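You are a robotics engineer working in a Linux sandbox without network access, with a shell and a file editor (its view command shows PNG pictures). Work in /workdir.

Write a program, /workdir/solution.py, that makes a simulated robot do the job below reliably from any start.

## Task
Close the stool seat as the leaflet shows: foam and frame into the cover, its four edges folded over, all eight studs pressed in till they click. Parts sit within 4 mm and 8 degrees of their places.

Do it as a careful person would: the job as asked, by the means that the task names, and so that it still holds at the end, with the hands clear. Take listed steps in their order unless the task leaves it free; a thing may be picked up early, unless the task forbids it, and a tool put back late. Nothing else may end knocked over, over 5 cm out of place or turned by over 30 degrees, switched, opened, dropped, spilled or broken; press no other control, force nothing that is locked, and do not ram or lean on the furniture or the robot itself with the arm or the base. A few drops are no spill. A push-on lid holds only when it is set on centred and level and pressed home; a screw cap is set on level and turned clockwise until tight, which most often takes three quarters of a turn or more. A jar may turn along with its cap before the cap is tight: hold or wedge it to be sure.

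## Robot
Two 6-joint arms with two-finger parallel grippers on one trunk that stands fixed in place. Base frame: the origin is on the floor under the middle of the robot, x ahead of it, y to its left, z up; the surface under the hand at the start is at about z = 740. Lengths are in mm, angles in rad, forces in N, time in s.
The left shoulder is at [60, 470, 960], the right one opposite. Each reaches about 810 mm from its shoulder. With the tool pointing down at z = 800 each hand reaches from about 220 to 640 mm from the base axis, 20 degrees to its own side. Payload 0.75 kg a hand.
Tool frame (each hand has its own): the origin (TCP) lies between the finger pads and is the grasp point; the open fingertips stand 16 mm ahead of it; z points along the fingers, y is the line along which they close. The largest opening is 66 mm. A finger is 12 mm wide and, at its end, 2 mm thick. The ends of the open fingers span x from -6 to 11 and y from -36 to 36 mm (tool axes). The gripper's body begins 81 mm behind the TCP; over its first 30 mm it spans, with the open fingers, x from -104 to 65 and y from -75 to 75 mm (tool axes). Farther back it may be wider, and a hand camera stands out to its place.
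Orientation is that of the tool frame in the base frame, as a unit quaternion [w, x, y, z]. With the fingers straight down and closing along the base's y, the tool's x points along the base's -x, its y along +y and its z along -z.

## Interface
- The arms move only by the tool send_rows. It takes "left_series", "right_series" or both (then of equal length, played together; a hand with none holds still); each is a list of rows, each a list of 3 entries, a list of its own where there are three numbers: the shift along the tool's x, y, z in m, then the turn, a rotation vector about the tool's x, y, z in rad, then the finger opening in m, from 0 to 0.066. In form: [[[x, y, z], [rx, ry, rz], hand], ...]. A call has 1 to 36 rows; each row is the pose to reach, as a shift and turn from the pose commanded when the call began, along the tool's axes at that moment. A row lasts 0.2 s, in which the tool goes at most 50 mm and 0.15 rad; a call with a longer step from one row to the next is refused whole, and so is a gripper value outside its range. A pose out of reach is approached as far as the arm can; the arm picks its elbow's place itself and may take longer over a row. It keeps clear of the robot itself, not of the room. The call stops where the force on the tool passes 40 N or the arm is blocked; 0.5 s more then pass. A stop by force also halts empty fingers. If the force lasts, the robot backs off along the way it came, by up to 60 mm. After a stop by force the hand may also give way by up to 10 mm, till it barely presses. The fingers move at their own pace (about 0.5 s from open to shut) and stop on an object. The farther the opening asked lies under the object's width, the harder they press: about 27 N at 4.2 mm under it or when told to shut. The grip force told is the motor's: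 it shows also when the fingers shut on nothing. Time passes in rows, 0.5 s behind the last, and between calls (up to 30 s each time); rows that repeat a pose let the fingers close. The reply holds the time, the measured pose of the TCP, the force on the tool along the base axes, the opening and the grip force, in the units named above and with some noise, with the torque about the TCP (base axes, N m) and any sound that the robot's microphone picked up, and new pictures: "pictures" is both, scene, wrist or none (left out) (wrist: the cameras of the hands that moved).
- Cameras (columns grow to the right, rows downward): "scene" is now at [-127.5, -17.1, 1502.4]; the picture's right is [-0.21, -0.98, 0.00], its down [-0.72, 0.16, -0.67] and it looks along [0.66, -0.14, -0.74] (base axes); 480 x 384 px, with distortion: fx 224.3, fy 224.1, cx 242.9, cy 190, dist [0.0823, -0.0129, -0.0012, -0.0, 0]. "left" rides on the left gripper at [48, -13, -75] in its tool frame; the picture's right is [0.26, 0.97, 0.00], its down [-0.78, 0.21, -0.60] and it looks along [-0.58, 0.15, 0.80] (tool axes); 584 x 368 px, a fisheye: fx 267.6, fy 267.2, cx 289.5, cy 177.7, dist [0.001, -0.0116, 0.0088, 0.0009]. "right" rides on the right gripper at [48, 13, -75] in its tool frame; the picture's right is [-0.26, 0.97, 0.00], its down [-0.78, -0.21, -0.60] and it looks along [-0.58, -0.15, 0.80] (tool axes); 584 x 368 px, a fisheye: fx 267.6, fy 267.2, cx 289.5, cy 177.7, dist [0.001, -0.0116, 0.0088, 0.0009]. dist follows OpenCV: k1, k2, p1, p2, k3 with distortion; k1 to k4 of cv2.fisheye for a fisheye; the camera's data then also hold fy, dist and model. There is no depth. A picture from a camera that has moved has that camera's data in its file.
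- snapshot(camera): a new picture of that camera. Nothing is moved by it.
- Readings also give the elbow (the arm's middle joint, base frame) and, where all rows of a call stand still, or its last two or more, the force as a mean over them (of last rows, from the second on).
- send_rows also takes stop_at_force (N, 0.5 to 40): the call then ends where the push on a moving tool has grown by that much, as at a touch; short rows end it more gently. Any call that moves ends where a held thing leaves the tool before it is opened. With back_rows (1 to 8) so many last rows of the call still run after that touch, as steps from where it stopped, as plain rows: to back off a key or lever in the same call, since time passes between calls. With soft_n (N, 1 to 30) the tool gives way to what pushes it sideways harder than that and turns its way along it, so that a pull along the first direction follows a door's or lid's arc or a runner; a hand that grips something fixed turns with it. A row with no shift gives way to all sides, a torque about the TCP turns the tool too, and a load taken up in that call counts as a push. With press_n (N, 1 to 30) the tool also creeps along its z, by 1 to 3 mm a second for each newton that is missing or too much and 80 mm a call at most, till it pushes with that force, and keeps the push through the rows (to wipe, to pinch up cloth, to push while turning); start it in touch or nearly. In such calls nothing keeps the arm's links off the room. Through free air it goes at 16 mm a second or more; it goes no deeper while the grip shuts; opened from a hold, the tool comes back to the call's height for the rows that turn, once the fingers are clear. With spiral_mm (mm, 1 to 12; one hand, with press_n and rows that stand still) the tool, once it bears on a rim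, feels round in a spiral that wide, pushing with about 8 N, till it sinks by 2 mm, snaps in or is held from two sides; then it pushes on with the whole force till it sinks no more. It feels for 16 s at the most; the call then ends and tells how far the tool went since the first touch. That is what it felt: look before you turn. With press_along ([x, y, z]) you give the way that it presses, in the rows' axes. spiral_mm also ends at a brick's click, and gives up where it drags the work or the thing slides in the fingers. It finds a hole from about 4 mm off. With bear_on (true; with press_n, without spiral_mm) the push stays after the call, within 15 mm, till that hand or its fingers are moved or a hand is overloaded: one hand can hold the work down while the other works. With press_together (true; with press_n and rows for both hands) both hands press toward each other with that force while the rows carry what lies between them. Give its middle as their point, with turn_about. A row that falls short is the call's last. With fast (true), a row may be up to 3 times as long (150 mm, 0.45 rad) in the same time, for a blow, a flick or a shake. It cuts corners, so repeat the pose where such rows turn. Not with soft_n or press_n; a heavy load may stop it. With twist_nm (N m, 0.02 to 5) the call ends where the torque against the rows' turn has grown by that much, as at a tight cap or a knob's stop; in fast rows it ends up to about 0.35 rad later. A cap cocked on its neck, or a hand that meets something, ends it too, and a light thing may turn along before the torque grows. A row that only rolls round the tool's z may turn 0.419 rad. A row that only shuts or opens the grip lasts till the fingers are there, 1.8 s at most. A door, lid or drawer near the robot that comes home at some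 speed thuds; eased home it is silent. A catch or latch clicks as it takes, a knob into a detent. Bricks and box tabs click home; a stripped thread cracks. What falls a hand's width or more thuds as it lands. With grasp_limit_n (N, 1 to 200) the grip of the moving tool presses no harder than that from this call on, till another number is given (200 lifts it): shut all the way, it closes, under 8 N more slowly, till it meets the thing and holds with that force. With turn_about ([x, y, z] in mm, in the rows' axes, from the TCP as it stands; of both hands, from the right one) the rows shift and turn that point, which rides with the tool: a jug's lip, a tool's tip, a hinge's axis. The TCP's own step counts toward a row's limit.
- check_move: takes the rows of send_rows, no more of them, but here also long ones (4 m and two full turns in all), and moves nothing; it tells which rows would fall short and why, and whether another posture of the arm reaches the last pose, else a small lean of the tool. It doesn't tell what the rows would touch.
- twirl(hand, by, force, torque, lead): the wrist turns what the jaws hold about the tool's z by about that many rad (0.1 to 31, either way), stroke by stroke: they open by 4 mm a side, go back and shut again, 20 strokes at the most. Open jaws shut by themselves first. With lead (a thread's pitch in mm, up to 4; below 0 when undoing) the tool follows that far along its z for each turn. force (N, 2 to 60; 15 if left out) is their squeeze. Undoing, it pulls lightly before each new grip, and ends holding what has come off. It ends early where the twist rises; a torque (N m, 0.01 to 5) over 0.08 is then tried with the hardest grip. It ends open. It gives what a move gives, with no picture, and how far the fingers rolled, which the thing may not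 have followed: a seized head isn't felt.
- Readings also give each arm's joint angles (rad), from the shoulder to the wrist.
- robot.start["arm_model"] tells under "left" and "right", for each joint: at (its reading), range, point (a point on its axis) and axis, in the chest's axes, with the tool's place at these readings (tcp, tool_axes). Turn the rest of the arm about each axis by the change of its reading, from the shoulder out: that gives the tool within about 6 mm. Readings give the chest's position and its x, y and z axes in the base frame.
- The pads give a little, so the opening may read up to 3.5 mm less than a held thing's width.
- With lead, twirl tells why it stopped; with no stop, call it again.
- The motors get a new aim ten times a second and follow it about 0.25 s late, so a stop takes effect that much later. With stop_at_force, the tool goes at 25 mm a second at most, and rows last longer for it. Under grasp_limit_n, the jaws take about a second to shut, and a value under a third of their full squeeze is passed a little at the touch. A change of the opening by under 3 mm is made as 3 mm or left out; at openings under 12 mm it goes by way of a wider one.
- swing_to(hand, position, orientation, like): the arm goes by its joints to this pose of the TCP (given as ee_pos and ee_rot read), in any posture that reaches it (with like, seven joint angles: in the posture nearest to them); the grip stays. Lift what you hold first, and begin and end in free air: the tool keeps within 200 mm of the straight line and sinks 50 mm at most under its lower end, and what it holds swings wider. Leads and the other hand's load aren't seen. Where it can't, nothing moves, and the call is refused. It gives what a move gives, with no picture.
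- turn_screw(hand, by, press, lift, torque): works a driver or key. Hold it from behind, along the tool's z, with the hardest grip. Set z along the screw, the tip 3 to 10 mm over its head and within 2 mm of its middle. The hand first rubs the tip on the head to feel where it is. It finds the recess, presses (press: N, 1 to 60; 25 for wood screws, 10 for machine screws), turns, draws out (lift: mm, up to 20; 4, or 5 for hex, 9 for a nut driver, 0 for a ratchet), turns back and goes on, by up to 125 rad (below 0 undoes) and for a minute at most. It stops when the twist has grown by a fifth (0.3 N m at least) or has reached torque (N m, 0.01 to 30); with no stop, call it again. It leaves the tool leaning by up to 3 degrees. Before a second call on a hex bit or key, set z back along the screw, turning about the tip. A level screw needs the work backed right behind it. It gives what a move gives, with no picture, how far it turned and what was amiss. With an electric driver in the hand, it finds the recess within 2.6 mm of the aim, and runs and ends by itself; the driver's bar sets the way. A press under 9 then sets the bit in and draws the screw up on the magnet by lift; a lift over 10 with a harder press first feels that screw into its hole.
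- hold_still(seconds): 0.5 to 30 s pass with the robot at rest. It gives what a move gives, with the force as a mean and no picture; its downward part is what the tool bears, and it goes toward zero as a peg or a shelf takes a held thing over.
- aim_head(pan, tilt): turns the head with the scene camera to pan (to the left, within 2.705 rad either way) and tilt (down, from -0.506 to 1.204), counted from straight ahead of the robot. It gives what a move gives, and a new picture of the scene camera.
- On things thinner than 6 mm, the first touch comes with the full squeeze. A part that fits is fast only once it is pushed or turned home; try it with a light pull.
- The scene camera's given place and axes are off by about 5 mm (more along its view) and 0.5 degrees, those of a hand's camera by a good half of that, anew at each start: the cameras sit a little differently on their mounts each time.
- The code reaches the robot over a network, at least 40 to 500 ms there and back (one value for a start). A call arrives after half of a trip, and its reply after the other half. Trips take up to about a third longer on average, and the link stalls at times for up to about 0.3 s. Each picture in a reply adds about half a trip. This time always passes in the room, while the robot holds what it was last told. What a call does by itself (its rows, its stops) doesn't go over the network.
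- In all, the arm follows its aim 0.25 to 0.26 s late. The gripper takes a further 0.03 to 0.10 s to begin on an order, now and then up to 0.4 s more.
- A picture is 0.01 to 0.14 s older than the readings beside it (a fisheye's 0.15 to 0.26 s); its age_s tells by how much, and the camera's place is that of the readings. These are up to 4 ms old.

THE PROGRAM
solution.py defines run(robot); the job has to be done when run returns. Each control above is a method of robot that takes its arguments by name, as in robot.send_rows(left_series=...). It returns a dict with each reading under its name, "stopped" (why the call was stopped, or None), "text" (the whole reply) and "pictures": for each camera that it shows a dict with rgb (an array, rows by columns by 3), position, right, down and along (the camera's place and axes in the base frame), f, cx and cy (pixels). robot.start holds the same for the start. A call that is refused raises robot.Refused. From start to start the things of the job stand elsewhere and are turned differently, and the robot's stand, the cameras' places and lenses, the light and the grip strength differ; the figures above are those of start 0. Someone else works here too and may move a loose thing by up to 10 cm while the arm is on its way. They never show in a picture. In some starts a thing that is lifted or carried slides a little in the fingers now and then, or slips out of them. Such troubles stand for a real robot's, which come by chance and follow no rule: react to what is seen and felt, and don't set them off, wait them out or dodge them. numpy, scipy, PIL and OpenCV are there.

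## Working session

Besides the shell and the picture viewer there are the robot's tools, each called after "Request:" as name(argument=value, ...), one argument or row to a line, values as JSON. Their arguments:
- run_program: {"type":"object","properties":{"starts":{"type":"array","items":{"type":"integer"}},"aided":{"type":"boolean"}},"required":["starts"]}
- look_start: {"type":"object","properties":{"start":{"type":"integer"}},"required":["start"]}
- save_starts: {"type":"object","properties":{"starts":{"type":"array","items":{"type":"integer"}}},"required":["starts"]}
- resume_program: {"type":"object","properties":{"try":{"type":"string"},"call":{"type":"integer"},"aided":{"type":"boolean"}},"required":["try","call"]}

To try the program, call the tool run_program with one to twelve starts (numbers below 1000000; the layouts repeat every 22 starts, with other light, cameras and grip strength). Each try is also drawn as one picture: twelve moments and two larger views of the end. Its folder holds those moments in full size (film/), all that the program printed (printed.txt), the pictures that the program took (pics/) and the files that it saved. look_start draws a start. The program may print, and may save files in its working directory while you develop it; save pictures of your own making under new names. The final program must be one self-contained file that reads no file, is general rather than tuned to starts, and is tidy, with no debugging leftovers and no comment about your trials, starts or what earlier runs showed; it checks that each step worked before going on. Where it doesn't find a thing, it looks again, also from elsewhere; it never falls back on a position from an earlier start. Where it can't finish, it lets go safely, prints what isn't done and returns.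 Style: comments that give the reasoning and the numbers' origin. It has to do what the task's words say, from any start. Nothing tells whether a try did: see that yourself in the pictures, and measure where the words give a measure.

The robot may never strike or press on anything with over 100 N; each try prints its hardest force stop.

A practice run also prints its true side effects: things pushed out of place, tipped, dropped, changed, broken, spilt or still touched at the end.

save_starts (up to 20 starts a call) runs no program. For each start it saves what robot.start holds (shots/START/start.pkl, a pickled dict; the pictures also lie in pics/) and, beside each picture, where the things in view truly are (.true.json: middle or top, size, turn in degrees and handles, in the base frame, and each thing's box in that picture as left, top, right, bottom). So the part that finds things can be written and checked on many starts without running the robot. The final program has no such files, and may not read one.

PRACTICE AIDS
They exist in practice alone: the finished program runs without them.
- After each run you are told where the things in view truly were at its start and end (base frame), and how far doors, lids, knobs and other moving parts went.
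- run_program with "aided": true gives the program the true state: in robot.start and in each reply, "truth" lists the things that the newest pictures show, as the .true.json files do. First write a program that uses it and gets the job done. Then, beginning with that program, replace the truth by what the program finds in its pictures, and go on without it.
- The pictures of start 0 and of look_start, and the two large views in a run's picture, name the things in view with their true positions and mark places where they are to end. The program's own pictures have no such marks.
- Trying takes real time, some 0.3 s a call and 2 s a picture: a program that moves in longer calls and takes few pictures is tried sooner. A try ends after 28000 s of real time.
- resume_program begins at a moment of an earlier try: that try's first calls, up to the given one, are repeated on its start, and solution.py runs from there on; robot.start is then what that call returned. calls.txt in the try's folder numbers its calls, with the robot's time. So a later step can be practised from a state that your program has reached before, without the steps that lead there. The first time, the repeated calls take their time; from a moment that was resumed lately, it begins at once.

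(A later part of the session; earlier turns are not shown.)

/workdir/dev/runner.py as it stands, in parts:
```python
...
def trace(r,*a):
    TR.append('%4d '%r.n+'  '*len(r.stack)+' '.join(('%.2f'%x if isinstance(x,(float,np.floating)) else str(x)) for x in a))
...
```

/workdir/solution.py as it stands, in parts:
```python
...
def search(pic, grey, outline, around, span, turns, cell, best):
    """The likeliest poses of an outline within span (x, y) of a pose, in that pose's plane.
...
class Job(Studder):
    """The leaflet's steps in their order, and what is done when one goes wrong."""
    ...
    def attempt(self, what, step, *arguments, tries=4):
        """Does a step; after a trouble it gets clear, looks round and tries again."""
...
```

View /workdir/view/foam251.png

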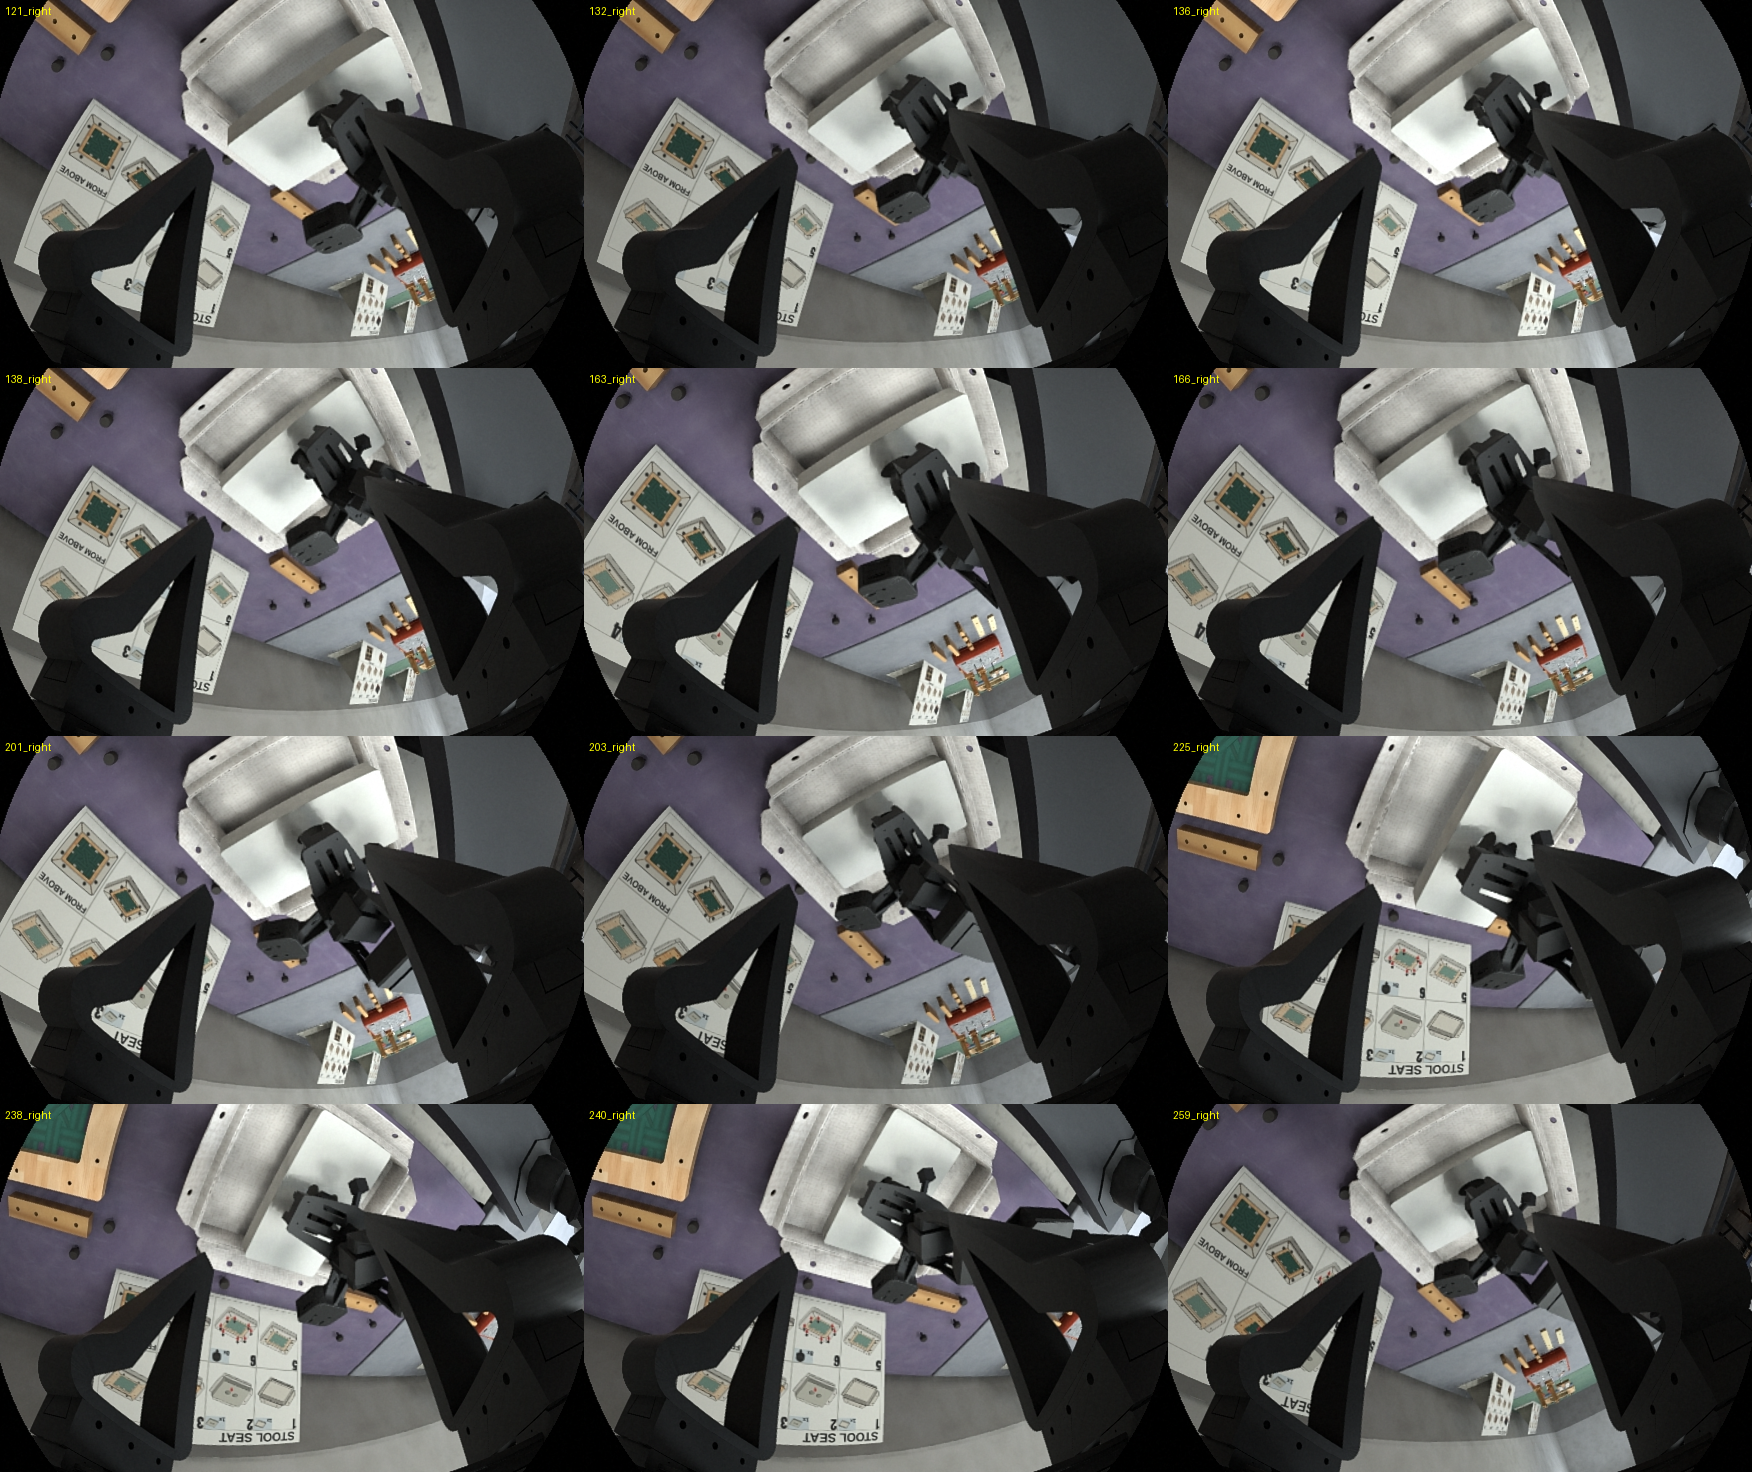

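```bash
cd /workdir && cat dev/stub.py dev/runner.py dev/exp_full.py dev/pl.py; grep -n "def squashed" -B3 -A14 src/*.py; grep -n "def carry" -A22 src/50_arm.py; grep -n "^FOAM\|^SEATS\|^SIZES" -A4 src/25_shapes.py; grep -l "foam has not gone" runs/0[5-8]*/printed.txt | xargs grep -c "foam has not gone"
```

```text
import sys; sys.path.insert(0,'/workdir/dev')
from runner import run
# dev wrapper: logs all calls, keeps checkpoints; experiments live in /workdir/dev/exp.py
import sys,os,time,traceback,types,functools; sys.path.insert(0,'/workdir/dev')
import lib
from lib import *
TR=[]   # trace lines
class Rec:
    def __init__(s,robot): s.r=robot; s.start=robot.start; s.Refused=robot.Refused; s.log=open('log.pkl','wb'); s.pics=0; s.n=0; s.stack=[]; s.truth={}; s.studs=[]; s.cell=None; s.note(robot.start)
    def note(s,r):
        T=[t for t in (r.get('truth') or []) if isinstance(t,dict) and 'name' in t]
        for t in T: s.truth[t['name']]=t
        if T: s.studs=[t for t in T if t['name']=='seat stud']
    def __getattr__(s,name):
        f=getattr(s.r,name)
        def call(**k):
            r=f(**k); s.n+=1; s.note(r)
            pickle.dump(dict(n=s.n,call=name,args=k,reply=r,tag='/'.join(s.stack),aims={h:a.aim.copy() for h,a in s.cell.arms.items()} if s.cell else None),s.log); s.pics+=len(r.get('pictures') or {})
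            if r.get('heard') or r.get('stopped'): trace(s,'!! heard',r.get('heard'),'stopped',r.get('stopped'),'/'.join(s.stack))
            return r
        return call
def trace(r,*a):
    TR.append('%4d '%r.n+'  '*len(r.stack)+' '.join(('%.2f'%x if isinstance(x,(float,np.floating)) else str(x)) for x in a))
def checkpoint(cell,name):
    r=cell.robot; cell.robot=None
    for a in cell.arms.values(): a.robot=None
    pickle.dump((cell,r.n),open(f'ck_{name}.pkl','wb')); cell.robot=r
    for a in cell.arms.values(): a.robot=r
    trace(r,'checkpoint',name)
def restore(path,robot):
    cell,n=pickle.load(open(path,'rb')); cell.robot=robot
    if robot is not None: robot.n=n; robot.cell=cell
    for a in cell.arms.values(): a.robot=robot; a.attempts=getattr(a,"attempts",getattr(a,"trials",0)); a.pops=getattr(a,"pops",0); a.empty=getattr(a,"empty",8)
    if not hasattr(cell,"handled"): cell.handled=set()
    if not hasattr(cell,"homes"): cell.homes={}
    for k in "sought","tried":
        if not hasattr(cell,k): setattr(cell,k,[])
    return cell
def P(p): return '(%.1f %.1f %.1f y%.1f t%.1f)'%(*p.p,p.yaw/DEG,p.tilt/DEG)
LONG={'cover':'sewn seat cover','foam':'cored foam cushion','frame':'webbed stool frame'}
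def T(r,name):
    t=r.truth.get(LONG.get(name,name)); return '' if not t else 'T(%g %g %g y%g t%g)'%(*t['centre'],t['yaw'],t['tilt'])
def TS(r,p,d=40): return ' '.join('T(%g %g %g t%g)'%(*t['centre'],t['tilt']) for t in r.studs if np.linalg.norm(np.array(t['centre'][:2])-p[:2])<d)
def F(f): return 'None' if not f else 'n%d/%d s%.2f %s'%(f.count,len(f.seen),f.share,P(f.pose))
def short(x):
    if isinstance(x,Arm): return x.hand
    if isinstance(x,Pose): return P(x)
    if isinstance(x,Stud): return 'stud'+P(x.pose)+' sure=%s pin=%d'%(x.sure,x.pin)
    if isinstance(x,(str,int,float,np.integer)): return str(x)
    if isinstance(x,np.ndarray) and x.size<4: return str(x)
    if isinstance(x,Picture): return 'pic:'+x.name
    if isinstance(x,(tuple,list)) and len(x)<4: return '['+', '.join(short(y) for y in x)+']'
    return '.'
def hook(cls,name,after=None,enter=True,ck=None):
    f=getattr(cls,name)
    @functools.wraps(f)
    def g(self,*a,**k):
        r=self.robot
        if not isinstance(r,Rec): return f(self,*a,**k)
        if ck: checkpoint(self,'%04d'%r.n)
        if enter: trace(r,name,*map(short,a))
        r.stack.append(name)
        try: out=f(self,*a,**k)
        except Trouble as e:
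            r.stack.pop(); trace(r,'TROUBLE in',name,e) if not getattr(e,'told',0) else 0; e.told=1; raise
        except BaseException: r.stack.pop(); raise
        r.stack.pop()
        if after and after(self,r,out,*a): trace(r,name,'->',after(self,r,out,*a))
        return out
    setattr(cls,name,g)
def hooks():
    for n in 'put_in fold set_stud press_stud survey'.split(): hook(Job,n,ck=True)
    for n in 'fetch set_aside rake smooth draw_cover make_room clamp take_part watch sweep calibrate seek study take_stud lay_down recover'.split(): hook(Job,n)
    hook(Job,'locate',lambda c,r,o,*a:' '.join(n+P(c.things[n])+T(r,n) for n in a),False)
    hook(Job,'sight',lambda c,r,o,pic,n,*a:n+' '+F(o)+T(r,n)+'',False)
    hook(Job,'fit',lambda c,r,o,pic,n,*a:n+' held '+pic.name+' '+F(o)+str(o.x[6:] if o else '') if c.holder(n) else None,False)
    hook(Job,'see_load',lambda c,r,o,arm,*a:F(o)+T(r,arm.holds)+' rel'+P(~c.things['cover']*c.pose(arm.holds))+' F%s'%arm.force,False)
    hook(Job,'see_room',lambda c,r,o,*a:'wall %.0f '%c.wall+' '.join(n+P(p) for n,p in c.things.items() if 'block' in n or 'leaf' in n),False)
    hook(Job,'note_studs',lambda c,r,o,*a:'%d known; '%len(c.studs)+' '.join('%s(%.0f %.0f %.0f t%.0f p%d)'%('' if s.sure else '?',*s.pose.p,s.pose.tilt/DEG,s.pin) for s in o),False)
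    hook(Job,'see_stud',lambda c,r,o,*a:short(o)+TS(r,o.pose.p,18),False)
    hook(Job,'see_held',lambda c,r,o,arm:'held%s lean %.1f %s world%s tip%s'%(arm.held.p,setting_lean(arm.held)/DEG,o[1],P(arm.pose*arm.held),(arm.pose*arm.held)(PIN_TIP))+TS(r,arm.pose.p,25),False)
    hook(Job,'see_eyelet',lambda c,r,o,*a:str(o),False)
    hook(Job,'see_seated',lambda c,r,o,*a:P(o)+TS(r,o.p,18),False)
    hook(Job,'inspect',lambda c,r,o,*a:str(c.folded)+' seat'+P(c.frame_seat)+T(r,'frame')+T(r,'foam')+str([(n[:5],t['now']) for n,t in r.truth.items() if 'edge' in n]),False)
    hook(Job,'lower',lambda c,r,o,arm,h:str(o)+' '+' '.join('%.1f@%.1f/%.1f'%(np.hypot(*d[:2]),d[2],d[3]) for d in c.dbg)+' Fz'+str(np.array(c.dbg)[:,4].round().astype(int)),False)
    hook(Job,'plan_setting',lambda c,r,o,*a:short(o),False)
    hook(Arm,'grip',lambda a,r,o,g:'%s %s %.1f at %s F%s'%(a.hand,g,o,a.pose(TIP),a.force),False)
    hook(Arm,'push',lambda a,r,o,g:'%s at %s F%s'%(a.hand,a.pose(TIP),a.force),False)
def run(robot):
    r=Rec(robot); ns=dict(globals()); t=time.time(); hooks()
    try:
        exec(compile(open('/workdir/dev/exp.py').read(),'exp.py','exec'),ns); ns['experiment'](r)
    except Trouble as e: print("GAVE UP",e)
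    except Exception: traceback.print_exc(limit=-4,file=sys.stdout)
    r.log.close(); open('trace.txt','w').write('\n'.join(TR)+'\n')
    print('calls',r.n,'pics',r.pics,'real %.0f s'%(time.time()-t),'cpu %.0f'%time.process_time())
def experiment(robot):
    c=Job(robot); robot.cell=c
    try: c.run()
    except Trouble as e:
        print('GIVING UP',e); c.give_up()
    print('snaps',c.fastened(),'clicked',c.clicked)
import sys; sys.path.insert(0,'/workdir/dev')
from runner import *
def rd(run): return sorted(glob.glob(f'/workdir/runs/{run}*'),key=len)[0]
def log(run):
    f=open(rd(run)+'/log.pkl','rb'); L=[]
    while f.peek(1): L.append(pickle.load(f))
    return L[0] if isinstance(L[0],list) else L
def ck(run,n):
    fs=[f for f in sorted(glob.glob(rd(run)+'/ck_[0-9]*.pkl')) if int(f[-8:-4])<=n]
    return restore(fs[-1],None)
def pics(L,c):
    if isinstance(L,str): L=log(L)
    out={}
    for e in L:
        for h,d in (e['reply'].get('pictures') or {}).items():
            p=Picture(h,d)
            if h!='scene':
                if h+'_finger_gap' not in e['reply']: continue
                p.q=read_joints(e['reply'],h); p.gap=e['reply'][h+'_finger_gap']
            p.n=e['n']; p.truth=e['reply'].get('truth'); p.tag=e.get('tag'); p.reply=e['reply']
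            if c is not None:
                c.map.correct(p)
                if h!='scene': c.arms[h].mask(p,4)
            out[p.n]=p
    return out
def at(c,L,n):
    "sets the arms' readings to those of call n"
    for a in c.arms.values():
        R=[e['reply'] for e in L if e['n']<=n and a.hand+'_ee_pos' in e['reply']]
        if R: a.take(R[-1])
def sheet(run,ns,out='/workdir/view/a.png',cols=3,k=1):
    ps=pics(run,None); ims=[]
    for n in ns:
        im=zoom(ps[n].rgb,k); cv2.putText(im,str(n),(3,14),0,.5,(255,255,0)); ims.append(im)
    save(out,tile(ims,cols))
def draw(pic,fit,k=2):
    im=zoom(pic.rgb,k); uv=pic.pixels(fit.points)
    dots(im,uv[fit.good],k,(0,255,0)); dots(im,uv[fit.seen&~fit.good],k,(255,0,0)); return im
if __name__=='__main__':
    sheet(sys.argv[1],[int(n) for n in sys.argv[4:]],cols=int(sys.argv[2]),k=float(sys.argv[3]))
src/25_shapes.py-37-    return np.where((part == INSIDE)[:, None], level(x, y, turn, 0)(points), points)
src/25_shapes.py-38-
src/25_shapes.py-39-
src/25_shapes.py:40:def squashed(points, part, share):
src/25_shapes.py-41-    return points * [1 - share, 1, 1]
src/25_shapes.py-42-
src/25_shapes.py-43-
src/25_shapes.py-44-def edge_outline(k, folded):
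src/25_shapes.py-45-    """Cover edge k: it rises 14 mm from the hinge, then runs 41.5 mm inward."""
src/25_shapes.py-46-    half, spacing = ((84.7, 58), (99.8, 70))[k % 2]
src/25_shapes.py-47-    if folded:      # its upper face with the eyelets' dark rings, and its fold against the table
src/25_shapes.py-48-        z = SEAT_TOP - RIM
src/25_shapes.py-49-        parts = [line([-39, -half, z], [-39, half, z], -OUT, step=8),
src/25_shapes.py-50-                 line([-1, -half - 22, z - 0.7], [-1, half + 22, z - 0.7], OUT, -OUT, step=10)]
src/25_shapes.py-51-        parts += [hole([-24, s * spacing, z + 0.2], 7.25, 16) for s in (1, -1)]
src/25_shapes.py-52-    else:           # its lower face with the mitres and the eyelets' holes
src/25_shapes.py-53-        parts = [line([-41.5, -half, 13.9], [-41.5, half, 13.9], -OUT, -UP)]
src/25_shapes.py-54-        for s in (1, -1):
99:    def carry(self, name, pose):
100-        self.holds, self.attempts, self.empty = name, 0, min(self.width / 2, 8)
101-        self.gripped = self.held = ~self.pose * pose
102-
103-    def follow(self, path, pace=28.0, free=True):
104-        """Leads the joints along a path of true angles, at `pace` mm a row.
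105-
106-        A joint stays put while its command lies within its friction band, so each
107-        command stands at that end of the band towards which the joint is to move.
108-        What lag is left in free air is made up for in the next move."""
109-        goals = np.array([self.read] + [self.map.read_joints(self.hand, q) for q in path])
110-        moves = np.array([jacobian(self.hand, (a + b) / 2) @ (b - a) for a, b in zip(goals, goals[1:])])
111-        lengths = np.maximum(np.linalg.norm(moves[:, :3], axis=1), 330 * np.linalg.norm(moves[:, 3:], axis=1))
112-        along = np.r_[0, np.cumsum(lengths + 1e-6)]
113-        count = int(along[-1] / pace) + 1
114-        speeds = np.r_[0.35, 0.7, np.ones(count - 1), 0.7, 0.35] if along[-1] > 12 else np.ones(count)
115-        before, aim, aims = self.read, self.aim, []
116-        for s in np.cumsum(speeds) / speeds.sum() * along[-1]:
117-            goal = np.array([np.interp(s, along, g) for g in goals.T])
118-            moving = np.abs(goal - before) > 0.03 * DEG
119-            self.way = np.where(moving, np.sign(goal - before), self.way)
120-            before = np.where(moving, goal, before)
121-            aim = np.where(moving, goal - friction_lag(self.hand, goal, self.way) - self.sag, aim)
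8:SEATS = {"foam": 4.0, "frame": 44.0}    # the heights at which they lie in the cover
9-FRAME_TOP, SEAT_TOP = 64.0, 68.0        # the frame's upper face, and a folded edge's
10-WINDOW = (81.0, 71.0)           # half the frame's opening; the webbing is at its bottom
11:SIZES = {"foam": (135, 120, 40), "frame": (136, 121, 20), "block": (90, 20, 24)}
12-HOLES = np.array([(x * a, y * b, 0.0) for x, y in ((70, 102), (117, 58)) for b in (1, -1) for a in (1, -1)])
13-EDGE_HOLES = (4, 6), (0, 1), (5, 7), (2, 3)
14-OUT = np.array([1.0, 0.0, 0.0])
15-INSIDE = 4                      # the part number of what is not outline; the edges have 0 to 3
--
17:FOAM = joined([rectangle(SIZES["foam"], 40, 1, 14), joined([hole([x, 0, 40], 23, 32) for x in (37, -37)], INSIDE)])
18-FRAME_MIDDLE = joined([rectangle(WINDOW, 20, -1, 8)] + [hole(c + 20 * UP, 3.4, 8) for c in HOLES], INSIDE)
19-FRAME = joined([rectangle(SIZES["frame"], 20, 1, 10), FRAME_MIDDLE])
20-EYELET, EYELET_HOLE = (hole([0, 0, 0], radius, 40) for radius in (7.25, 4.7))
21-BLOCK = rectangle(SIZES["block"], 24, 1, 3)
runs/057_start15/printed.txt:1
runs/057_start2/printed.txt:3
runs/068_start81/printed.txt:1
runs/084_start251/printed.txt:4
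```

```bash
cd /workdir && cp solution.py dev/solution_084.py && cat src/20_edges.py | sed -n 60,220p
```

```text
    open_view = sample(free, grid, cv2.INTER_NEAREST) > 0
    fall = -2 * gaussian_filter1d(profile, 1.6, axis=1, order=1) * open_view
    fall[:, :3] = fall[:, -3:] = 0
    n = np.arange(len(X))
    i = (fall * np.exp(-0.5 * (s / reach) ** 2)).argmax(1)
    for _ in range(3):                      # from the weighted peak to the true one
        i = np.clip(i, 1, len(s) - 2)
        i = i + (fall[n, i + 1] > fall[n, i]) - 1 * (fall[n, i - 1] > fall[n, i])
    i = np.clip(i, 1, len(s) - 2)
    a, b, c = fall[n, i - 1], fall[n, i], fall[n, i + 1]
    offset = s[i] + 0.25 * (a - c) / np.minimum(a - 2 * b + c, -1e-6)
    seen = open_view[:, len(s) // 2] & ((unit(X) * outline.normals).sum(1) < -0.12)
    # The grain gives slopes of 1 to 2 grey levels a pixel; real edges give over 10.
    found = seen & (b > 5) & (a > 0) & (c > 0) & (np.abs(offset) <= reach)
    return seen, found, uv + across * offset[:, None], across


class Fit:
    """Fits the pose of an outline to a picture's edges, within shrinking reaches (px).

    It may be off the expected pose by so many mm along and degrees about its own axes.
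    A warp (points, part, *values) may also change its shape, by values of the sizes in `play`.
    One more number takes up the glare, by which bright faces look up to 0.5 px too large.
    The good points are those that end `near` (px) an edge."""

    def __init__(self, pic, grey, outline, expected, reaches, mm, degrees,
                 free=None, start=None, warp=None, play=(), near=0.8):
        free = pic.free if free is None else free
        origin = ~pic.camera * expected
        spread = np.r_[np.broadcast_to(mm, 3), np.broadcast_to(degrees, 3) * DEG, 0.3, play]

        def pose(x):
            return origin * Pose(rot(x[3:6]), x[:3])

        def points(x):
            return pose(x)(warp(outline.points, outline.part, *x[7:]) if warp else outline.points)

        def misses(x):
            return (((pic.pixels(points(x)) - uv) * across).sum(1) + x[6])[found]

        x = np.zeros(len(spread)) if start is None else start
        for reach in reaches:
            now = Outline(points(x), *outline.moved(pose(x)).vectors[1:])
            seen, found, uv, across = find_edges(pic, grey, now, reach, free)
            scatter = max(0.25, reach / 6)
            for _ in range(3):
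                r = misses(x)
                J = np.array([misses(x + 1e-3 * e) - r for e in np.diag(spread)]).T / 1e-3
                w = 1 / (scatter**2 + r * r)                # Cauchy weights
                x = x - spread * np.linalg.solve(J.T * w @ J + np.eye(len(x)), J.T @ (w * r) + x / spread)
        self.x, self.surprise = x, ((x / spread) ** 2).sum()
        self.relative, self.pose = pose(x), pic.camera * pose(x)
        self.points, self.part, self.uv, self.across = points(x), outline.part, uv, across
        self.seen, self.good = seen, found.copy()
        self.good[found] = np.abs(misses(x)) < near
        self.count = int(self.good.sum())
        self.share = self.count / max(seen.sum(), 1)


def search(pic, grey, outline, around, span, turns, cell, best):
    """The likeliest poses of an outline within span (x, y) of a pose, in that pose's plane.

    The picture is laid out as top views, one for each height in the outline, and
    the fall in brightness across the outline is summed for every place and turn."""
    pad = int(np.abs(outline.points[:, :2]).max() * 1.42 / cell) + 2
    nx, ny = (2 * int(s / cell) + 1 for s in span)
    xs, ys = (cell * (np.arange(n + 2 * pad) - pad - n // 2) for n in (nx, ny))
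    grey = cv2.GaussianBlur(grey, (0, 0), 1.5 if pic.fisheye else 0.5)
    levels = np.round(outline.points[:, 2] / 5) * 5
    falls = {}
    for z in np.unique(levels):
        uv = pic.project(around(grid(xs, ys, [z]))).reshape(len(xs), len(ys), 2)
        free = cv2.erode(sample(pic.free, uv, cv2.INTER_NEAREST), np.ones((3, 3), np.uint8))
        fall = -np.array(np.gradient(sample(grey, uv)))
        fall *= free / (np.hypot(*fall) + 12)       # all clear edges count alike
        falls[z] = [cv2.GaussianBlur(f, (0, 0), 0.9) for f in fall]
    scores = np.zeros((len(turns), nx, ny), np.float32)
    for score, turn in zip(scores, turns):
        turned = outline.moved(Pose(rot_z(turn)))
        cells = np.round(turned.points[:, :2] / cell).astype(int) + pad
        ways = unit(turned.darker[:, :2]).astype(np.float32)
        for (i, j), way, z in zip(cells[::2], ways[::2], levels[::2]):
            for k in (0, 1):
                score += way[k] * falls[z][k][i:i + nx, j:j + ny]
    poses = []
    for _ in range(best):
        k, i, j = np.unravel_index(scores.argmax(), scores.shape)
        poses.append(around * level(xs[i + pad], ys[j + pad], turns[k], 0))
        scores[np.abs(wrap(turns - turns[k], np.pi)) < 7 * DEG,
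               max(i - 3, 0):i + 4, max(j - 3, 0):j + 4] = -1e9
    return poses
```

```bash
cd /workdir && cat > dev/exp_foam.py <<'E'
def experiment(robot):
    c=Job(robot); robot.cell=c
    c.attempt("looking round", c.survey)
    c.attempt("putting the foam in", c.put_in, "foam", tries=6)
E
cp dev/exp_foam.py dev/exp.py; cp dev/stub.py solution.py; cat dev/lib.py | head -30; cat dev/tr.sh
```

```text
# dev helper: loads the program's parts into one namespace
import glob,pickle,json,sys
for _f in sorted(glob.glob('/workdir/src/*.py')): exec(compile(open(_f).read(),_f,'exec'))
np.set_printoptions(precision=2,suppress=True,linewidth=170)
def save(n,im): cv2.imwrite(n,np.ascontiguousarray(np.clip(im,0,255).astype(np.uint8)[...,::-1]))
def zoom(im,k): return cv2.resize(np.clip(im,0,255).astype(np.uint8),None,fx=k,fy=k,interpolation=cv2.INTER_CUBIC)
def tile(ims,cols):
    h=max(i.shape[0] for i in ims);w=max(i.shape[1] for i in ims)
    W=np.zeros((h*((len(ims)+cols-1)//cols),w*min(cols,len(ims)),3),np.uint8)
    for k,i in enumerate(ims): W[h*(k//cols):h*(k//cols)+i.shape[0],w*(k%cols):w*(k%cols)+i.shape[1]]=np.clip(i,0,255)
    return W
def dots(im,uv,k,col,r=1):
    for u in np.reshape(uv,(-1,2)):
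        if np.abs(u).max()<5000: cv2.circle(im,tuple(int(round(v)) for v in ((u+.5)*k-.5)*16),r*16,col,-1,cv2.LINE_AA,4)
def scatter(x,y,col=None,size=(520,400),title=''):
    x,y=np.asarray(x,float),np.asarray(y,float); im=np.full((size[1],size[0],3),255,np.uint8)
    lo=np.array([x.min(),y.min()]); hi=np.array([x.max(),y.max()])+1e-9
    P=lambda a,b:(int(45+(a-lo[0])/(hi[0]-lo[0])*(size[0]-60)),int(size[1]-25-(b-lo[1])/(hi[1]-lo[1])*(size[1]-45)))
    for t in np.linspace(0,1,5):
        a,b=lo+t*(hi-lo); cv2.line(im,P(a,lo[1]),P(a,hi[1]),(220,)*3); cv2.line(im,P(lo[0],b),P(hi[0],b),(220,)*3)
        cv2.putText(im,'%.3g'%a,(P(a,0)[0]-15,size[1]-8),0,.4,(0,0,0)); cv2.putText(im,'%.3g'%b,(0,P(0,b)[1]),0,.4,(0,0,0))
    col=np.zeros(len(x)) if col is None else np.asarray(col,float); col=(col-col.min())/(np.ptp(col)+1e-9)
    for a,b,k in zip(x,y,col): cv2.circle(im,P(a,b),2,(int(255*k),0,int(255*(1-k))),-1)
    cv2.putText(im,title,(60,14),0,.5,(0,0,0)); return im
#!/bin/bash
# short view of a trace: tr.sh RUN FROM TO [width]
cat $(ls -d /workdir/runs/$1* | head -1)/trace.txt | awk -v a=${2:-0} -v b=${3:-9999} '$1>=a && $1<=b' | grep -v "checkpoint\|sight -> block\|fit ->\|grip -> .* 66 \|grip -> .* 36 \|known; $" | cut -c1-${4:-170}
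```

Request:
run_program(
  starts=[251],
  aided=true,
)

```text
start 251: the program ran to its end; ended at 273 s after 113 calls; force stops 0; side effects: none; picture: runs/085_start251/film.png
truly, at the start (base frame, mm): sewn seat cover middle [395.0, -94.0, 764.0], turned -93.0 degrees; cored foam cushion middle [376.0, 300.0, 760.0], turned 1.0 degrees; webbed stool frame middle [410.0, -427.0, 750.0], turned 1.0 degrees; seat stud middle [601.0, 9.0, 754.0], turned -119.0 degrees; seat stud middle [572.0, 327.0, 762.0], turned 86.0 degrees; seat stud middle [725.0, 311.0, 754.0], turned -6.0 degrees; seat stud middle [654.0, 384.0, 754.0], turned 97.0 degrees; seat stud middle [637.0, -47.0, 754.0], turned -14.0 degrees; seat stud middle [658.0, -346.0, 754.0], turned -41.0 degrees; seat stud middle [584.0, -280.0, 754.0], turned 27.0 degrees; left cover edge middle [402.0, 66.0, 790.0], turned to 132.0 degrees (shut 0.0, open 140.0); front cover edge middle [250.0, -87.0, 790.0], turned to 132.0 degrees (shut 0.0, open 140.0); right cover edge middle [388.0, -254.0, 790.0], turned to 132.0 degrees (shut 0.0, open 140.0); back cover edge middle [540.0, -100.0, 790.0], turned to 132.0 degrees (shut 0.0, open 140.0); stud block middle [596.0, -410.0, 752.0], turned -90.0 degrees; stud block middle [596.0, 250.0, 752.0], turned -90.0 degrees
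truly, at the end (base frame, mm): sewn seat cover middle [399.0, -16.0, 764.0], turned -90.0 degrees; cored foam cushion middle [400.0, -16.0, 764.0], turned -90.0 degrees; webbed stool frame middle [410.0, -427.0, 750.0], turned 1.0 degrees; seat stud middle [572.0, 327.0, 762.0], turned 86.0 degrees; seat stud middle [725.0, 311.0, 754.0], turned -6.0 degrees; seat stud middle [654.0, 384.0, 754.0], turned 97.0 degrees; seat stud middle [658.0, -346.0, 754.0], turned -41.0 degrees; right cover edge middle [399.0, -176.0, 790.0], turned to 132.2 degrees (shut 0.0, open 140.0); stud block middle [596.0, -410.0, 752.0], turned -90.0 degrees; left cover edge middle [400.0, 145.0, 790.0], turned to 132.2 degrees (shut 0.0, open 140.0); notched rail middle [468.0, 735.0, 764.0], turned -90.0 degrees; stud block middle [596.0, 250.0, 752.0], turned -90.0 degrees
truly, parts that move: left cover edge turns from 0 (shut) to 140 (open) degrees: 132 at the start, 132 to 132.2 on the way, 132.2 at the end; front cover edge turns from 0 (shut) to 140 (open) degrees: 132 at the start, 132 to 132.2 on the way, 132.2 at the end; right cover edge turns from 0 (shut) to 140 (open) degrees: 132 at the start, 132 to 132.2 on the way, 132.2 at the end; back cover edge turns from 0 (shut) to 140 (open) degrees: 132 at the start, 132 to 132.2 on the way, 132.2 at the end
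calls 113 pics 40 real 318 s cpu 29
```

```bash
cd /workdir && cp dev/solution_084.py solution.py; grep -n "see_load\|grip ->\|sight" runs/085_start251/trace.txt | tail -22 | cut -c1-220; python3 - <<'E'
import glob,re,numpy as np
rows=[]
for f in sorted(glob.glob('/workdir/runs/0[5-8]*/trace.txt')):
    L=open(f).read().split('\n'); name=None; last=None
    for i,l in enumerate(L):
        m=re.search(r'put_in (foam|frame)$',l)
        if m: name=m.group(1)
        if 'see_load ->' in l:
            m=re.search(r'n(\d+)/(\d+) s([\d.]+).* rel\((\S+) (\S+) (\S+) y(\S+) t(\S+)\)',l)
            if m:
                v=list(map(float,m.groups()))
                if name=='foam' and v[5]<25: rows.append((f.split('/')[3],v))
R=np.array([v for _,v in rows]); R[:,6]=(R[:,6]+90)%180-90
np.set_printoptions(precision=1,suppress=True,linewidth=150)
print(len(R)); print('cols n tot share x y z yaw tilt'); print(np.percentile(R,[0,5,25,50,75,95,100],axis=0))
for (n,_),v in zip(rows,R):
    if abs(v[3:5]).max()>3.5 or v[5]>9 or v[7]>2: print(n,v)
E
```

```text
25:  53     grip -> right 66 66.0 at [ 548.85 -315.18  847.02] F[14.2  5.8 -1.6]
26:  55       sight -> block right n32/72 s1.00 (592.3 -415.4 739.9 y88.8 t0.2)
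28:  55     grip -> right 66 66.0 at [ 247.81 -287.48  846.05] F[ 5.4  5.7 -3.3]
30:  57     grip -> left 66 66.0 at [588.99 335.19 886.15] F[-16.    5.5  -1.3]
31:  59       sight -> block left n67/72 s0.93 (599.6 245.8 740.3 y89.3 t0.1)
33:  59     grip -> left 66 66.0 at [537.19 245.92 864.97] F[13.  -5.3 -0.7]
39:  63     grip -> left 66 66.0 at [702.53 305.31 856.63] F[-21.3   6.5  -1.6]
40:  65     sight -> cover n122/274 s0.91 (396.8 -96.7 739.6 y86.9 t0.2)T(395 -94 764 y-93 t0)
43:  74     grip -> left 48 47.9 at [323.67 440.98 994.8 ] F[ 4.7 -0.6 -0.8]
44:  76     sight -> foam n124/234 s1.00 (379.9 296.7 740.2 y0.5 t0.2)T(376 300 760 y1 t0)
45:  82     sight -> foam n94/234 s1.00 (379.8 296.7 740.0 y0.6 t0.2)T(376 300 760 y1 t0)
46:  89     grip -> left 0 25.3 at [381.12 302.83 761.96] F[-0.7 -0.5  5.2]
48:  92     grip -> right 66 66.0 at [ 325.78 -440.35  993.52] F[ 8.2 -0.3  3.4]
49:  94     sight -> cover n131/177 s0.98 (401.3 -18.5 739.1 y89.2 t0.1)T(399 -16 764 y-90 t0)
50:  94   see_load -> n61/70 s0.87 (395.6 -18.6 837.1 y-90.3 t1.1)T(394 -18 859 y-90 t0) rel(-0.1 5.6 98.0 y-179.5 t1.2) F[-8.5 17.7 -1.8]
51: 103     sight -> cover n152/199 s0.99 (401.2 -19.0 738.9 y89.2 t0.3)T(399 -16 764 y-90 t0)
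52: 103   see_load -> n61/69 s0.88 (401.1 -19.3 818.4 y-91.3 t0.7)T(399 -18 840 y-91 t1) rel(-0.5 -0.3 79.5 y179.5 t0.5) F[-1.9  1.8 -7. ]
53: 107     sight -> cover n162/208 s0.99 (401.4 -18.4 739.7 y89.2 t0.2)T(399 -16 764 y-90 t0)
54: 107   see_load -> n53/65 s0.82 (400.3 -19.1 796.6 y-90.6 t0.5)T(399 -17 817 y-90 t1) rel(-0.9 0.9 56.9 y-179.7 t0.3) F[  5.7 -10.1  -6.4]
55: 109     sight -> cover n181/230 s0.98 (401.4 -18.4 739.3 y89.1 t0.2)T(399 -16 764 y-90 t0)
56: 109   see_load -> n55/62 s0.89 (401.7 -18.5 743.6 y-90.5 t0.5)T(400 -16 764 y-90 t0) rel(-0.1 -0.3 4.4 y-179.6 t0.6) F[-6.  10.2  6.6]
57: 111   grip -> left 48 48.5 at [409.55 -20.44 765.23] F[ 2.  -5.4  2.7]
97
cols n tot share x y z yaw tilt
[[50.  59.   0.8 -4.9 -1.9  1.8 -0.9  0. ]
 [52.8 61.   0.8 -2.2 -1.5  3.2 -0.5  0.1]
 [55.  63.   0.9 -1.1 -1.   5.  -0.2  0.2]
 [59.  66.   0.9 -0.8 -0.4  5.8 -0.1  0.4]
 [63.  70.   0.9  0.1  0.2  6.5  0.1  0.6]
 [69.2 76.2  1.   1.3  1.3  7.8  0.3  0.9]
 [85.  87.   1.   2.2  3.5 16.9  0.5  2. ]]
064_start51 [85.  87.   1.  -0.3  1.3  9.3 -0.4  2. ]
064_start53 [55.  63.   0.9 -3.9 -1.5  9.5  0.1  1.7]
068_start81 [52.  65.   0.8 -4.9  3.5 16.9  0.   0.3]
```

```bash
cd /workdir && cat > dev/exp.py <<'E'
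def experiment(robot):
    s=robot.start
    print({k:s[k] for k in s if 'gap' in k or 'force' in k or 'ee_' in k})
    r=robot.snapshot(camera='right')
    for t in r.get('truth') or []:
        if isinstance(t,dict) and ('foam' in t.get('name','') or 'sewn' in t.get('name','')): print(t)
E
cp dev/stub.py solution.py; cat runs/084_start251/pics/138_right.json | head -40 | tr -d '\n ' | cut -c1-700
```

```text
{"position":[365.6,-229.0,1140.5],"right":[-0.7959,0.5854,0.1546],"down":[0.4978,0.4874,0.7174],"along":[0.3446,0.6479,-0.6793],"f":267.6,"cx":289.5,"cy":177.7,"fy":267.2,"dist":[0.001,-0.0116,0.0088,0.0009],"model":"fisheye","age_s":0.242}
```

Request:
resume_program(
  try="084_start251",
  call=110,
  aided=true,
)

```text
start 251: the program ran to its end; ended at 262 s after 1 calls; force stops 0; side effects: wseat foam is still touched; wseat foam does not stay where it was left; picture: runs/086_start251/film.png
truly, at the start (base frame, mm): sewn seat cover middle [395.0, -94.0, 764.0], turned -93.0 degrees; cored foam cushion middle [376.0, 300.0, 760.0], turned 1.0 degrees; webbed stool frame middle [410.0, -427.0, 750.0], turned 1.0 degrees; seat stud middle [601.0, 9.0, 754.0], turned -119.0 degrees; seat stud middle [572.0, 327.0, 762.0], turned 86.0 degrees; seat stud middle [725.0, 311.0, 754.0], turned -6.0 degrees; seat stud middle [654.0, 384.0, 754.0], turned 97.0 degrees; seat stud middle [637.0, -47.0, 754.0], turned -14.0 degrees; seat stud middle [658.0, -346.0, 754.0], turned -41.0 degrees; seat stud middle [584.0, -280.0, 754.0], turned 27.0 degrees; left cover edge middle [402.0, 66.0, 790.0], turned to 132.0 degrees (shut 0.0, open 140.0); front cover edge middle [250.0, -87.0, 790.0], turned to 132.0 degrees (shut 0.0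, open 140.0); right cover edge middle [388.0, -254.0, 790.0], turned to 132.0 degrees (shut 0.0, open 140.0); back cover edge middle [540.0, -100.0, 790.0], turned to 132.0 degrees (shut 0.0, open 140.0); stud block middle [596.0, -410.0, 752.0], turned -90.0 degrees; stud block middle [596.0, 250.0, 752.0], turned -90.0 degrees
truly, at the end (base frame, mm): sewn seat cover middle [402.0, -18.0, 764.0], turned -90.0 degrees; cored foam cushion middle [403.0, -26.0, 784.0], turned -90.0 degrees; webbed stool frame middle [410.0, -427.0, 750.0], turned 1.0 degrees; seat stud middle [601.0, 9.0, 754.0], turned -119.0 degrees; seat stud middle [572.0, 327.0, 762.0], turned 86.0 degrees; seat stud middle [725.0, 311.0, 754.0], turned -6.0 degrees; seat stud middle [637.0, -47.0, 754.0], turned -14.0 degrees; seat stud middle [658.0, -346.0, 754.0], turned -41.0 degrees; seat stud middle [584.0, -280.0, 754.0], turned 27.0 degrees; back cover edge middle [548.0, -18.0, 790.0], turned to 132.1 degrees (shut 0.0, open 140.0); front cover edge middle [257.0, -18.0, 790.0], turned to 132.1 degrees (shut 0.0, open 140.0); right cover edge middle [402.0, -178.0, 790.0], turned to 132.1 degrees (shut 0.0, open 140.0); left cover edge middle [402.0, 143.0, 790.0], turned to 132.1 degrees (shut 0.0, open 140.0); stud block middle [596.0, 250.0, 752.0], turned -90.0 degrees; leaflet middle [775.0, -48.0, 873.0], turned -90.0 degrees; stud block middle [596.0, -410.0, 752.0], turned -90.0 degrees
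truly, parts that move: left cover edge turns from 0 (shut) to 140 (open) degrees: 132 at the start, 132 to 132.1 on the way, 132.1 at the end; front cover edge turns from 0 (shut) to 140 (open) degrees: 132 at the start, 132 to 132.1 on the way, 132.1 at the end; right cover edge turns from 0 (shut) to 140 (open) degrees: 132 at the start, 132 to 132.1 on the way, 132.1 at the end; back cover edge turns from 0 (shut) to 140 (open) degrees: 132 at the start, 132 to 132.1 on the way, 132.1 at the end
{'left_ee_pos': [408.1, -25.6, 802.7], 'left_ee_rot': [0.22, 0.023, 0.975, 0.009], 'left_force': [-8.0, 6.1, 20.0], 'left_mean force': [-10.98, 11.48, 19.95], 'left_finger_gap': 14.6, 'left_grasp_force': 30.0, 'right_ee_pos': [395.2, -172.1, 1076.6], 'right_ee_rot': [0.055, -0.554, 0.825, 0.101], 'right_force': [-2.7, -1.7, -1.0], 'right_mean force': [-2.62, -2.13, -1.22], 'right_finger_gap': 66.0, 'right_grasp_force': 0.2}
{'name': 'sewn seat cover', 'centre': [402.0, -18.0, 764.0], 'size': [284.0, 254.0, 49.0], 'yaw': -90.0, 'tilt': 0, 'foot_top_z': [740.0, 789.0]}
{'name': 'cored foam cushion', 'centre': [403.0, -26.0, 784.0], 'size': [270.0, 240.0, 40.0], 'yaw': -90.0, 'tilt': 10, 'foot_top_z': [741.0, 828.0]}
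calls 1 pics 1 real 1 s cpu 1
```

```bash
cd /workdir && cp dev/solution_084.py solution.py; sed -n 1,98p src/50_arm.py; grep -n "def grip" -A28 src/50_arm.py
```

```text
# ---------------------------------------------------------------- moving an arm

# N m per rad, from the force read against how far a command lay beyond the table.
STIFFNESS = np.array([220.0, 220.0, 220.0, 60.0, 60.0, 60.0])


def friction_lag(hand, q, way):
    """By how much each joint rests off its command after moving that way (+1, -1).

    Measured in free air. The shoulder's friction grows with the lever of the hand's weight."""
    _, wrist, _, R, _ = links(hand, q)
    lever = np.hypot(*(wrist + 90 * R[:, 2] - shoulder(hand))[:2]) / 1000
    falling = np.array([0.17, 0.2 + 4.7 * lever, 0.65, 0.2, 0.4, 0.2])
    rising = np.array([-0.17, 0.25, -0.05, -0.2, -0.1, -0.2])
    return (rising + falling + way * (rising - falling)) / 2 * DEG


class Arm:
    """Moves one arm in true coordinates, making up for its errors and its friction."""

    def __init__(self, robot, hand, chart):
        self.robot, self.hand, self.map = robot, hand, chart
        self.gap = 66.0
        self.holds = None                       # the name of its load
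        self.gripped = self.held = None         # the load's pose in tool axes, at first and now
        self.empty = 0.0                        # the opening under which the load is lost
        self.attempts = 0                       # how often it has tried to put this load in its place
        self.snaps = self.pops = 0              # studs heard to go in, and to come out again
        self.take(robot.start)
        self.aim = self.read.copy()             # the joints as last commanded
        self.way = np.zeros(6)                  # how each joint last moved
        self.sag = np.zeros(6)                  # lag beyond the friction's, as under a load

    def take(self, reply):
        self.reply = reply
        self.read = read_joints(reply, self.hand)
        self.width = reply[self.hand + "_finger_gap"]
        self.force = np.array(reply[self.hand + "_force"], float)
        heard = str(reply.get("heard"))
        self.snaps += heard.count("snap")
        self.pops += heard.count("pop")

    @property
    def q(self):
        return self.map.true_joints(self.hand, self.read)

    @property
    def pose(self):
        return forward(self.hand, self.q)

    def balls(self, loaded=True):
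        """The hand and its load, in tool axes."""
        balls = hand_balls(self.hand, max(self.gap, self.width))
        if self.holds and loaded:
            load = STUD_BALLS if self.holds == "stud" else slab_balls(SIZES[kind(self.holds)])
            balls = np.vstack([balls, moved_balls(load, self.held)])
        return balls

    def joints(self, tool):
        q = inverse(self.hand, tool)
        if q is None:
            raise Trouble("a place is out of the %s arm's reach" % self.hand)
        return q

    def send(self, aims, **options):
        """Plays commanded joint angles as rows."""
        steps, aims = [], [np.minimum(aim, JOINT_HIGH - 0.002) for aim in aims]
        for a, b in zip([self.aim] + aims, aims):       # a row may go 50 mm and 0.15 rad
            size = forward(self.hand, a).apart(forward(self.hand, b), 333) / 45
            steps += list(np.linspace(a, b, int(size) + 2)[1:])
        for first in range(0, len(steps), 36):
            part, origin = steps[first:first + 36], ~forward(self.hand, self.aim)
            rows = [[(step.p / 1000).tolist(), rot_vector(step.R).tolist(), self.gap / 1000]
                    for step in (origin * forward(self.hand, a) for a in part)]
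            self.take(self.robot.send_rows(**{self.hand + "_series": rows}, **options))
            self.aim = self.read.copy() if self.reply["stopped"] else part[-1].copy()
            if self.holds and self.width < self.empty:
                lost, self.holds = self.holds, None
                raise Trouble("the %s has slipped out of the fingers" % lost)
            if self.reply["stopped"]:
                raise Trouble("the %s arm was stopped: %s" % (self.hand, self.reply["stopped"]))

    def resync(self):
        """Rows count from the last command, which is known for sure only after a swing."""
        tool = forward(self.hand, self.aim)
        x, y, z, w = Rotation.from_matrix(tool.R).as_quat()
        self.take(self.robot.swing_to(hand=self.hand, position=tool.p.tolist(), orientation=[w, x, y, z],
                                      like=np.insert(self.aim, 2, 0).tolist()))
        self.sag[:] = 0

    def grip(self, gap):
        """Sets the fingers, letting go of any load, and tells where they stop."""
        self.holds = None
        if gap != self.gap:
            self.gap = float(gap)
            self.send([self.aim] * 3)
        return self.width

91:    def grip(self, gap):
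92-        """Sets the fingers, letting go of any load, and tells where they stop."""
93-        self.holds = None
94-        if gap != self.gap:
95-            self.gap = float(gap)
96-            self.send([self.aim] * 3)
97-        return self.width
98-
99-    def carry(self, name, pose):
100-        self.holds, self.attempts, self.empty = name, 0, min(self.width / 2, 8)
101-        self.gripped = self.held = ~self.pose * pose
102-
103-    def follow(self, path, pace=28.0, free=True):
104-        """Leads the joints along a path of true angles, at `pace` mm a row.
105-
106-        A joint stays put while its command lies within its friction band, so each
107-        command stands at that end of the band towards which the joint is to move.
108-        What lag is left in free air is made up for in the next move."""
109-        goals = np.array([self.read] + [self.map.read_joints(self.hand, q) for q in path])
110-        moves = np.array([jacobian(self.hand, (a + b) / 2) @ (b - a) for a, b in zip(goals, goals[1:])])
111-        lengths = np.maximum(np.linalg.norm(moves[:, :3], axis=1), 330 * np.linalg.norm(moves[:, 3:], axis=1))
112-        along = np.r_[0, np.cumsum(lengths + 1e-6)]
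113-        count = int(along[-1] / pace) + 1
114-        speeds = np.r_[0.35, 0.7, np.ones(count - 1), 0.7, 0.35] if along[-1] > 12 else np.ones(count)
115-        before, aim, aims = self.read, self.aim, []
116-        for s in np.cumsum(speeds) / speeds.sum() * along[-1]:
117-            goal = np.array([np.interp(s, along, g) for g in goals.T])
118-            moving = np.abs(goal - before) > 0.03 * DEG
119-            self.way = np.where(moving, np.sign(goal - before), self.way)
```

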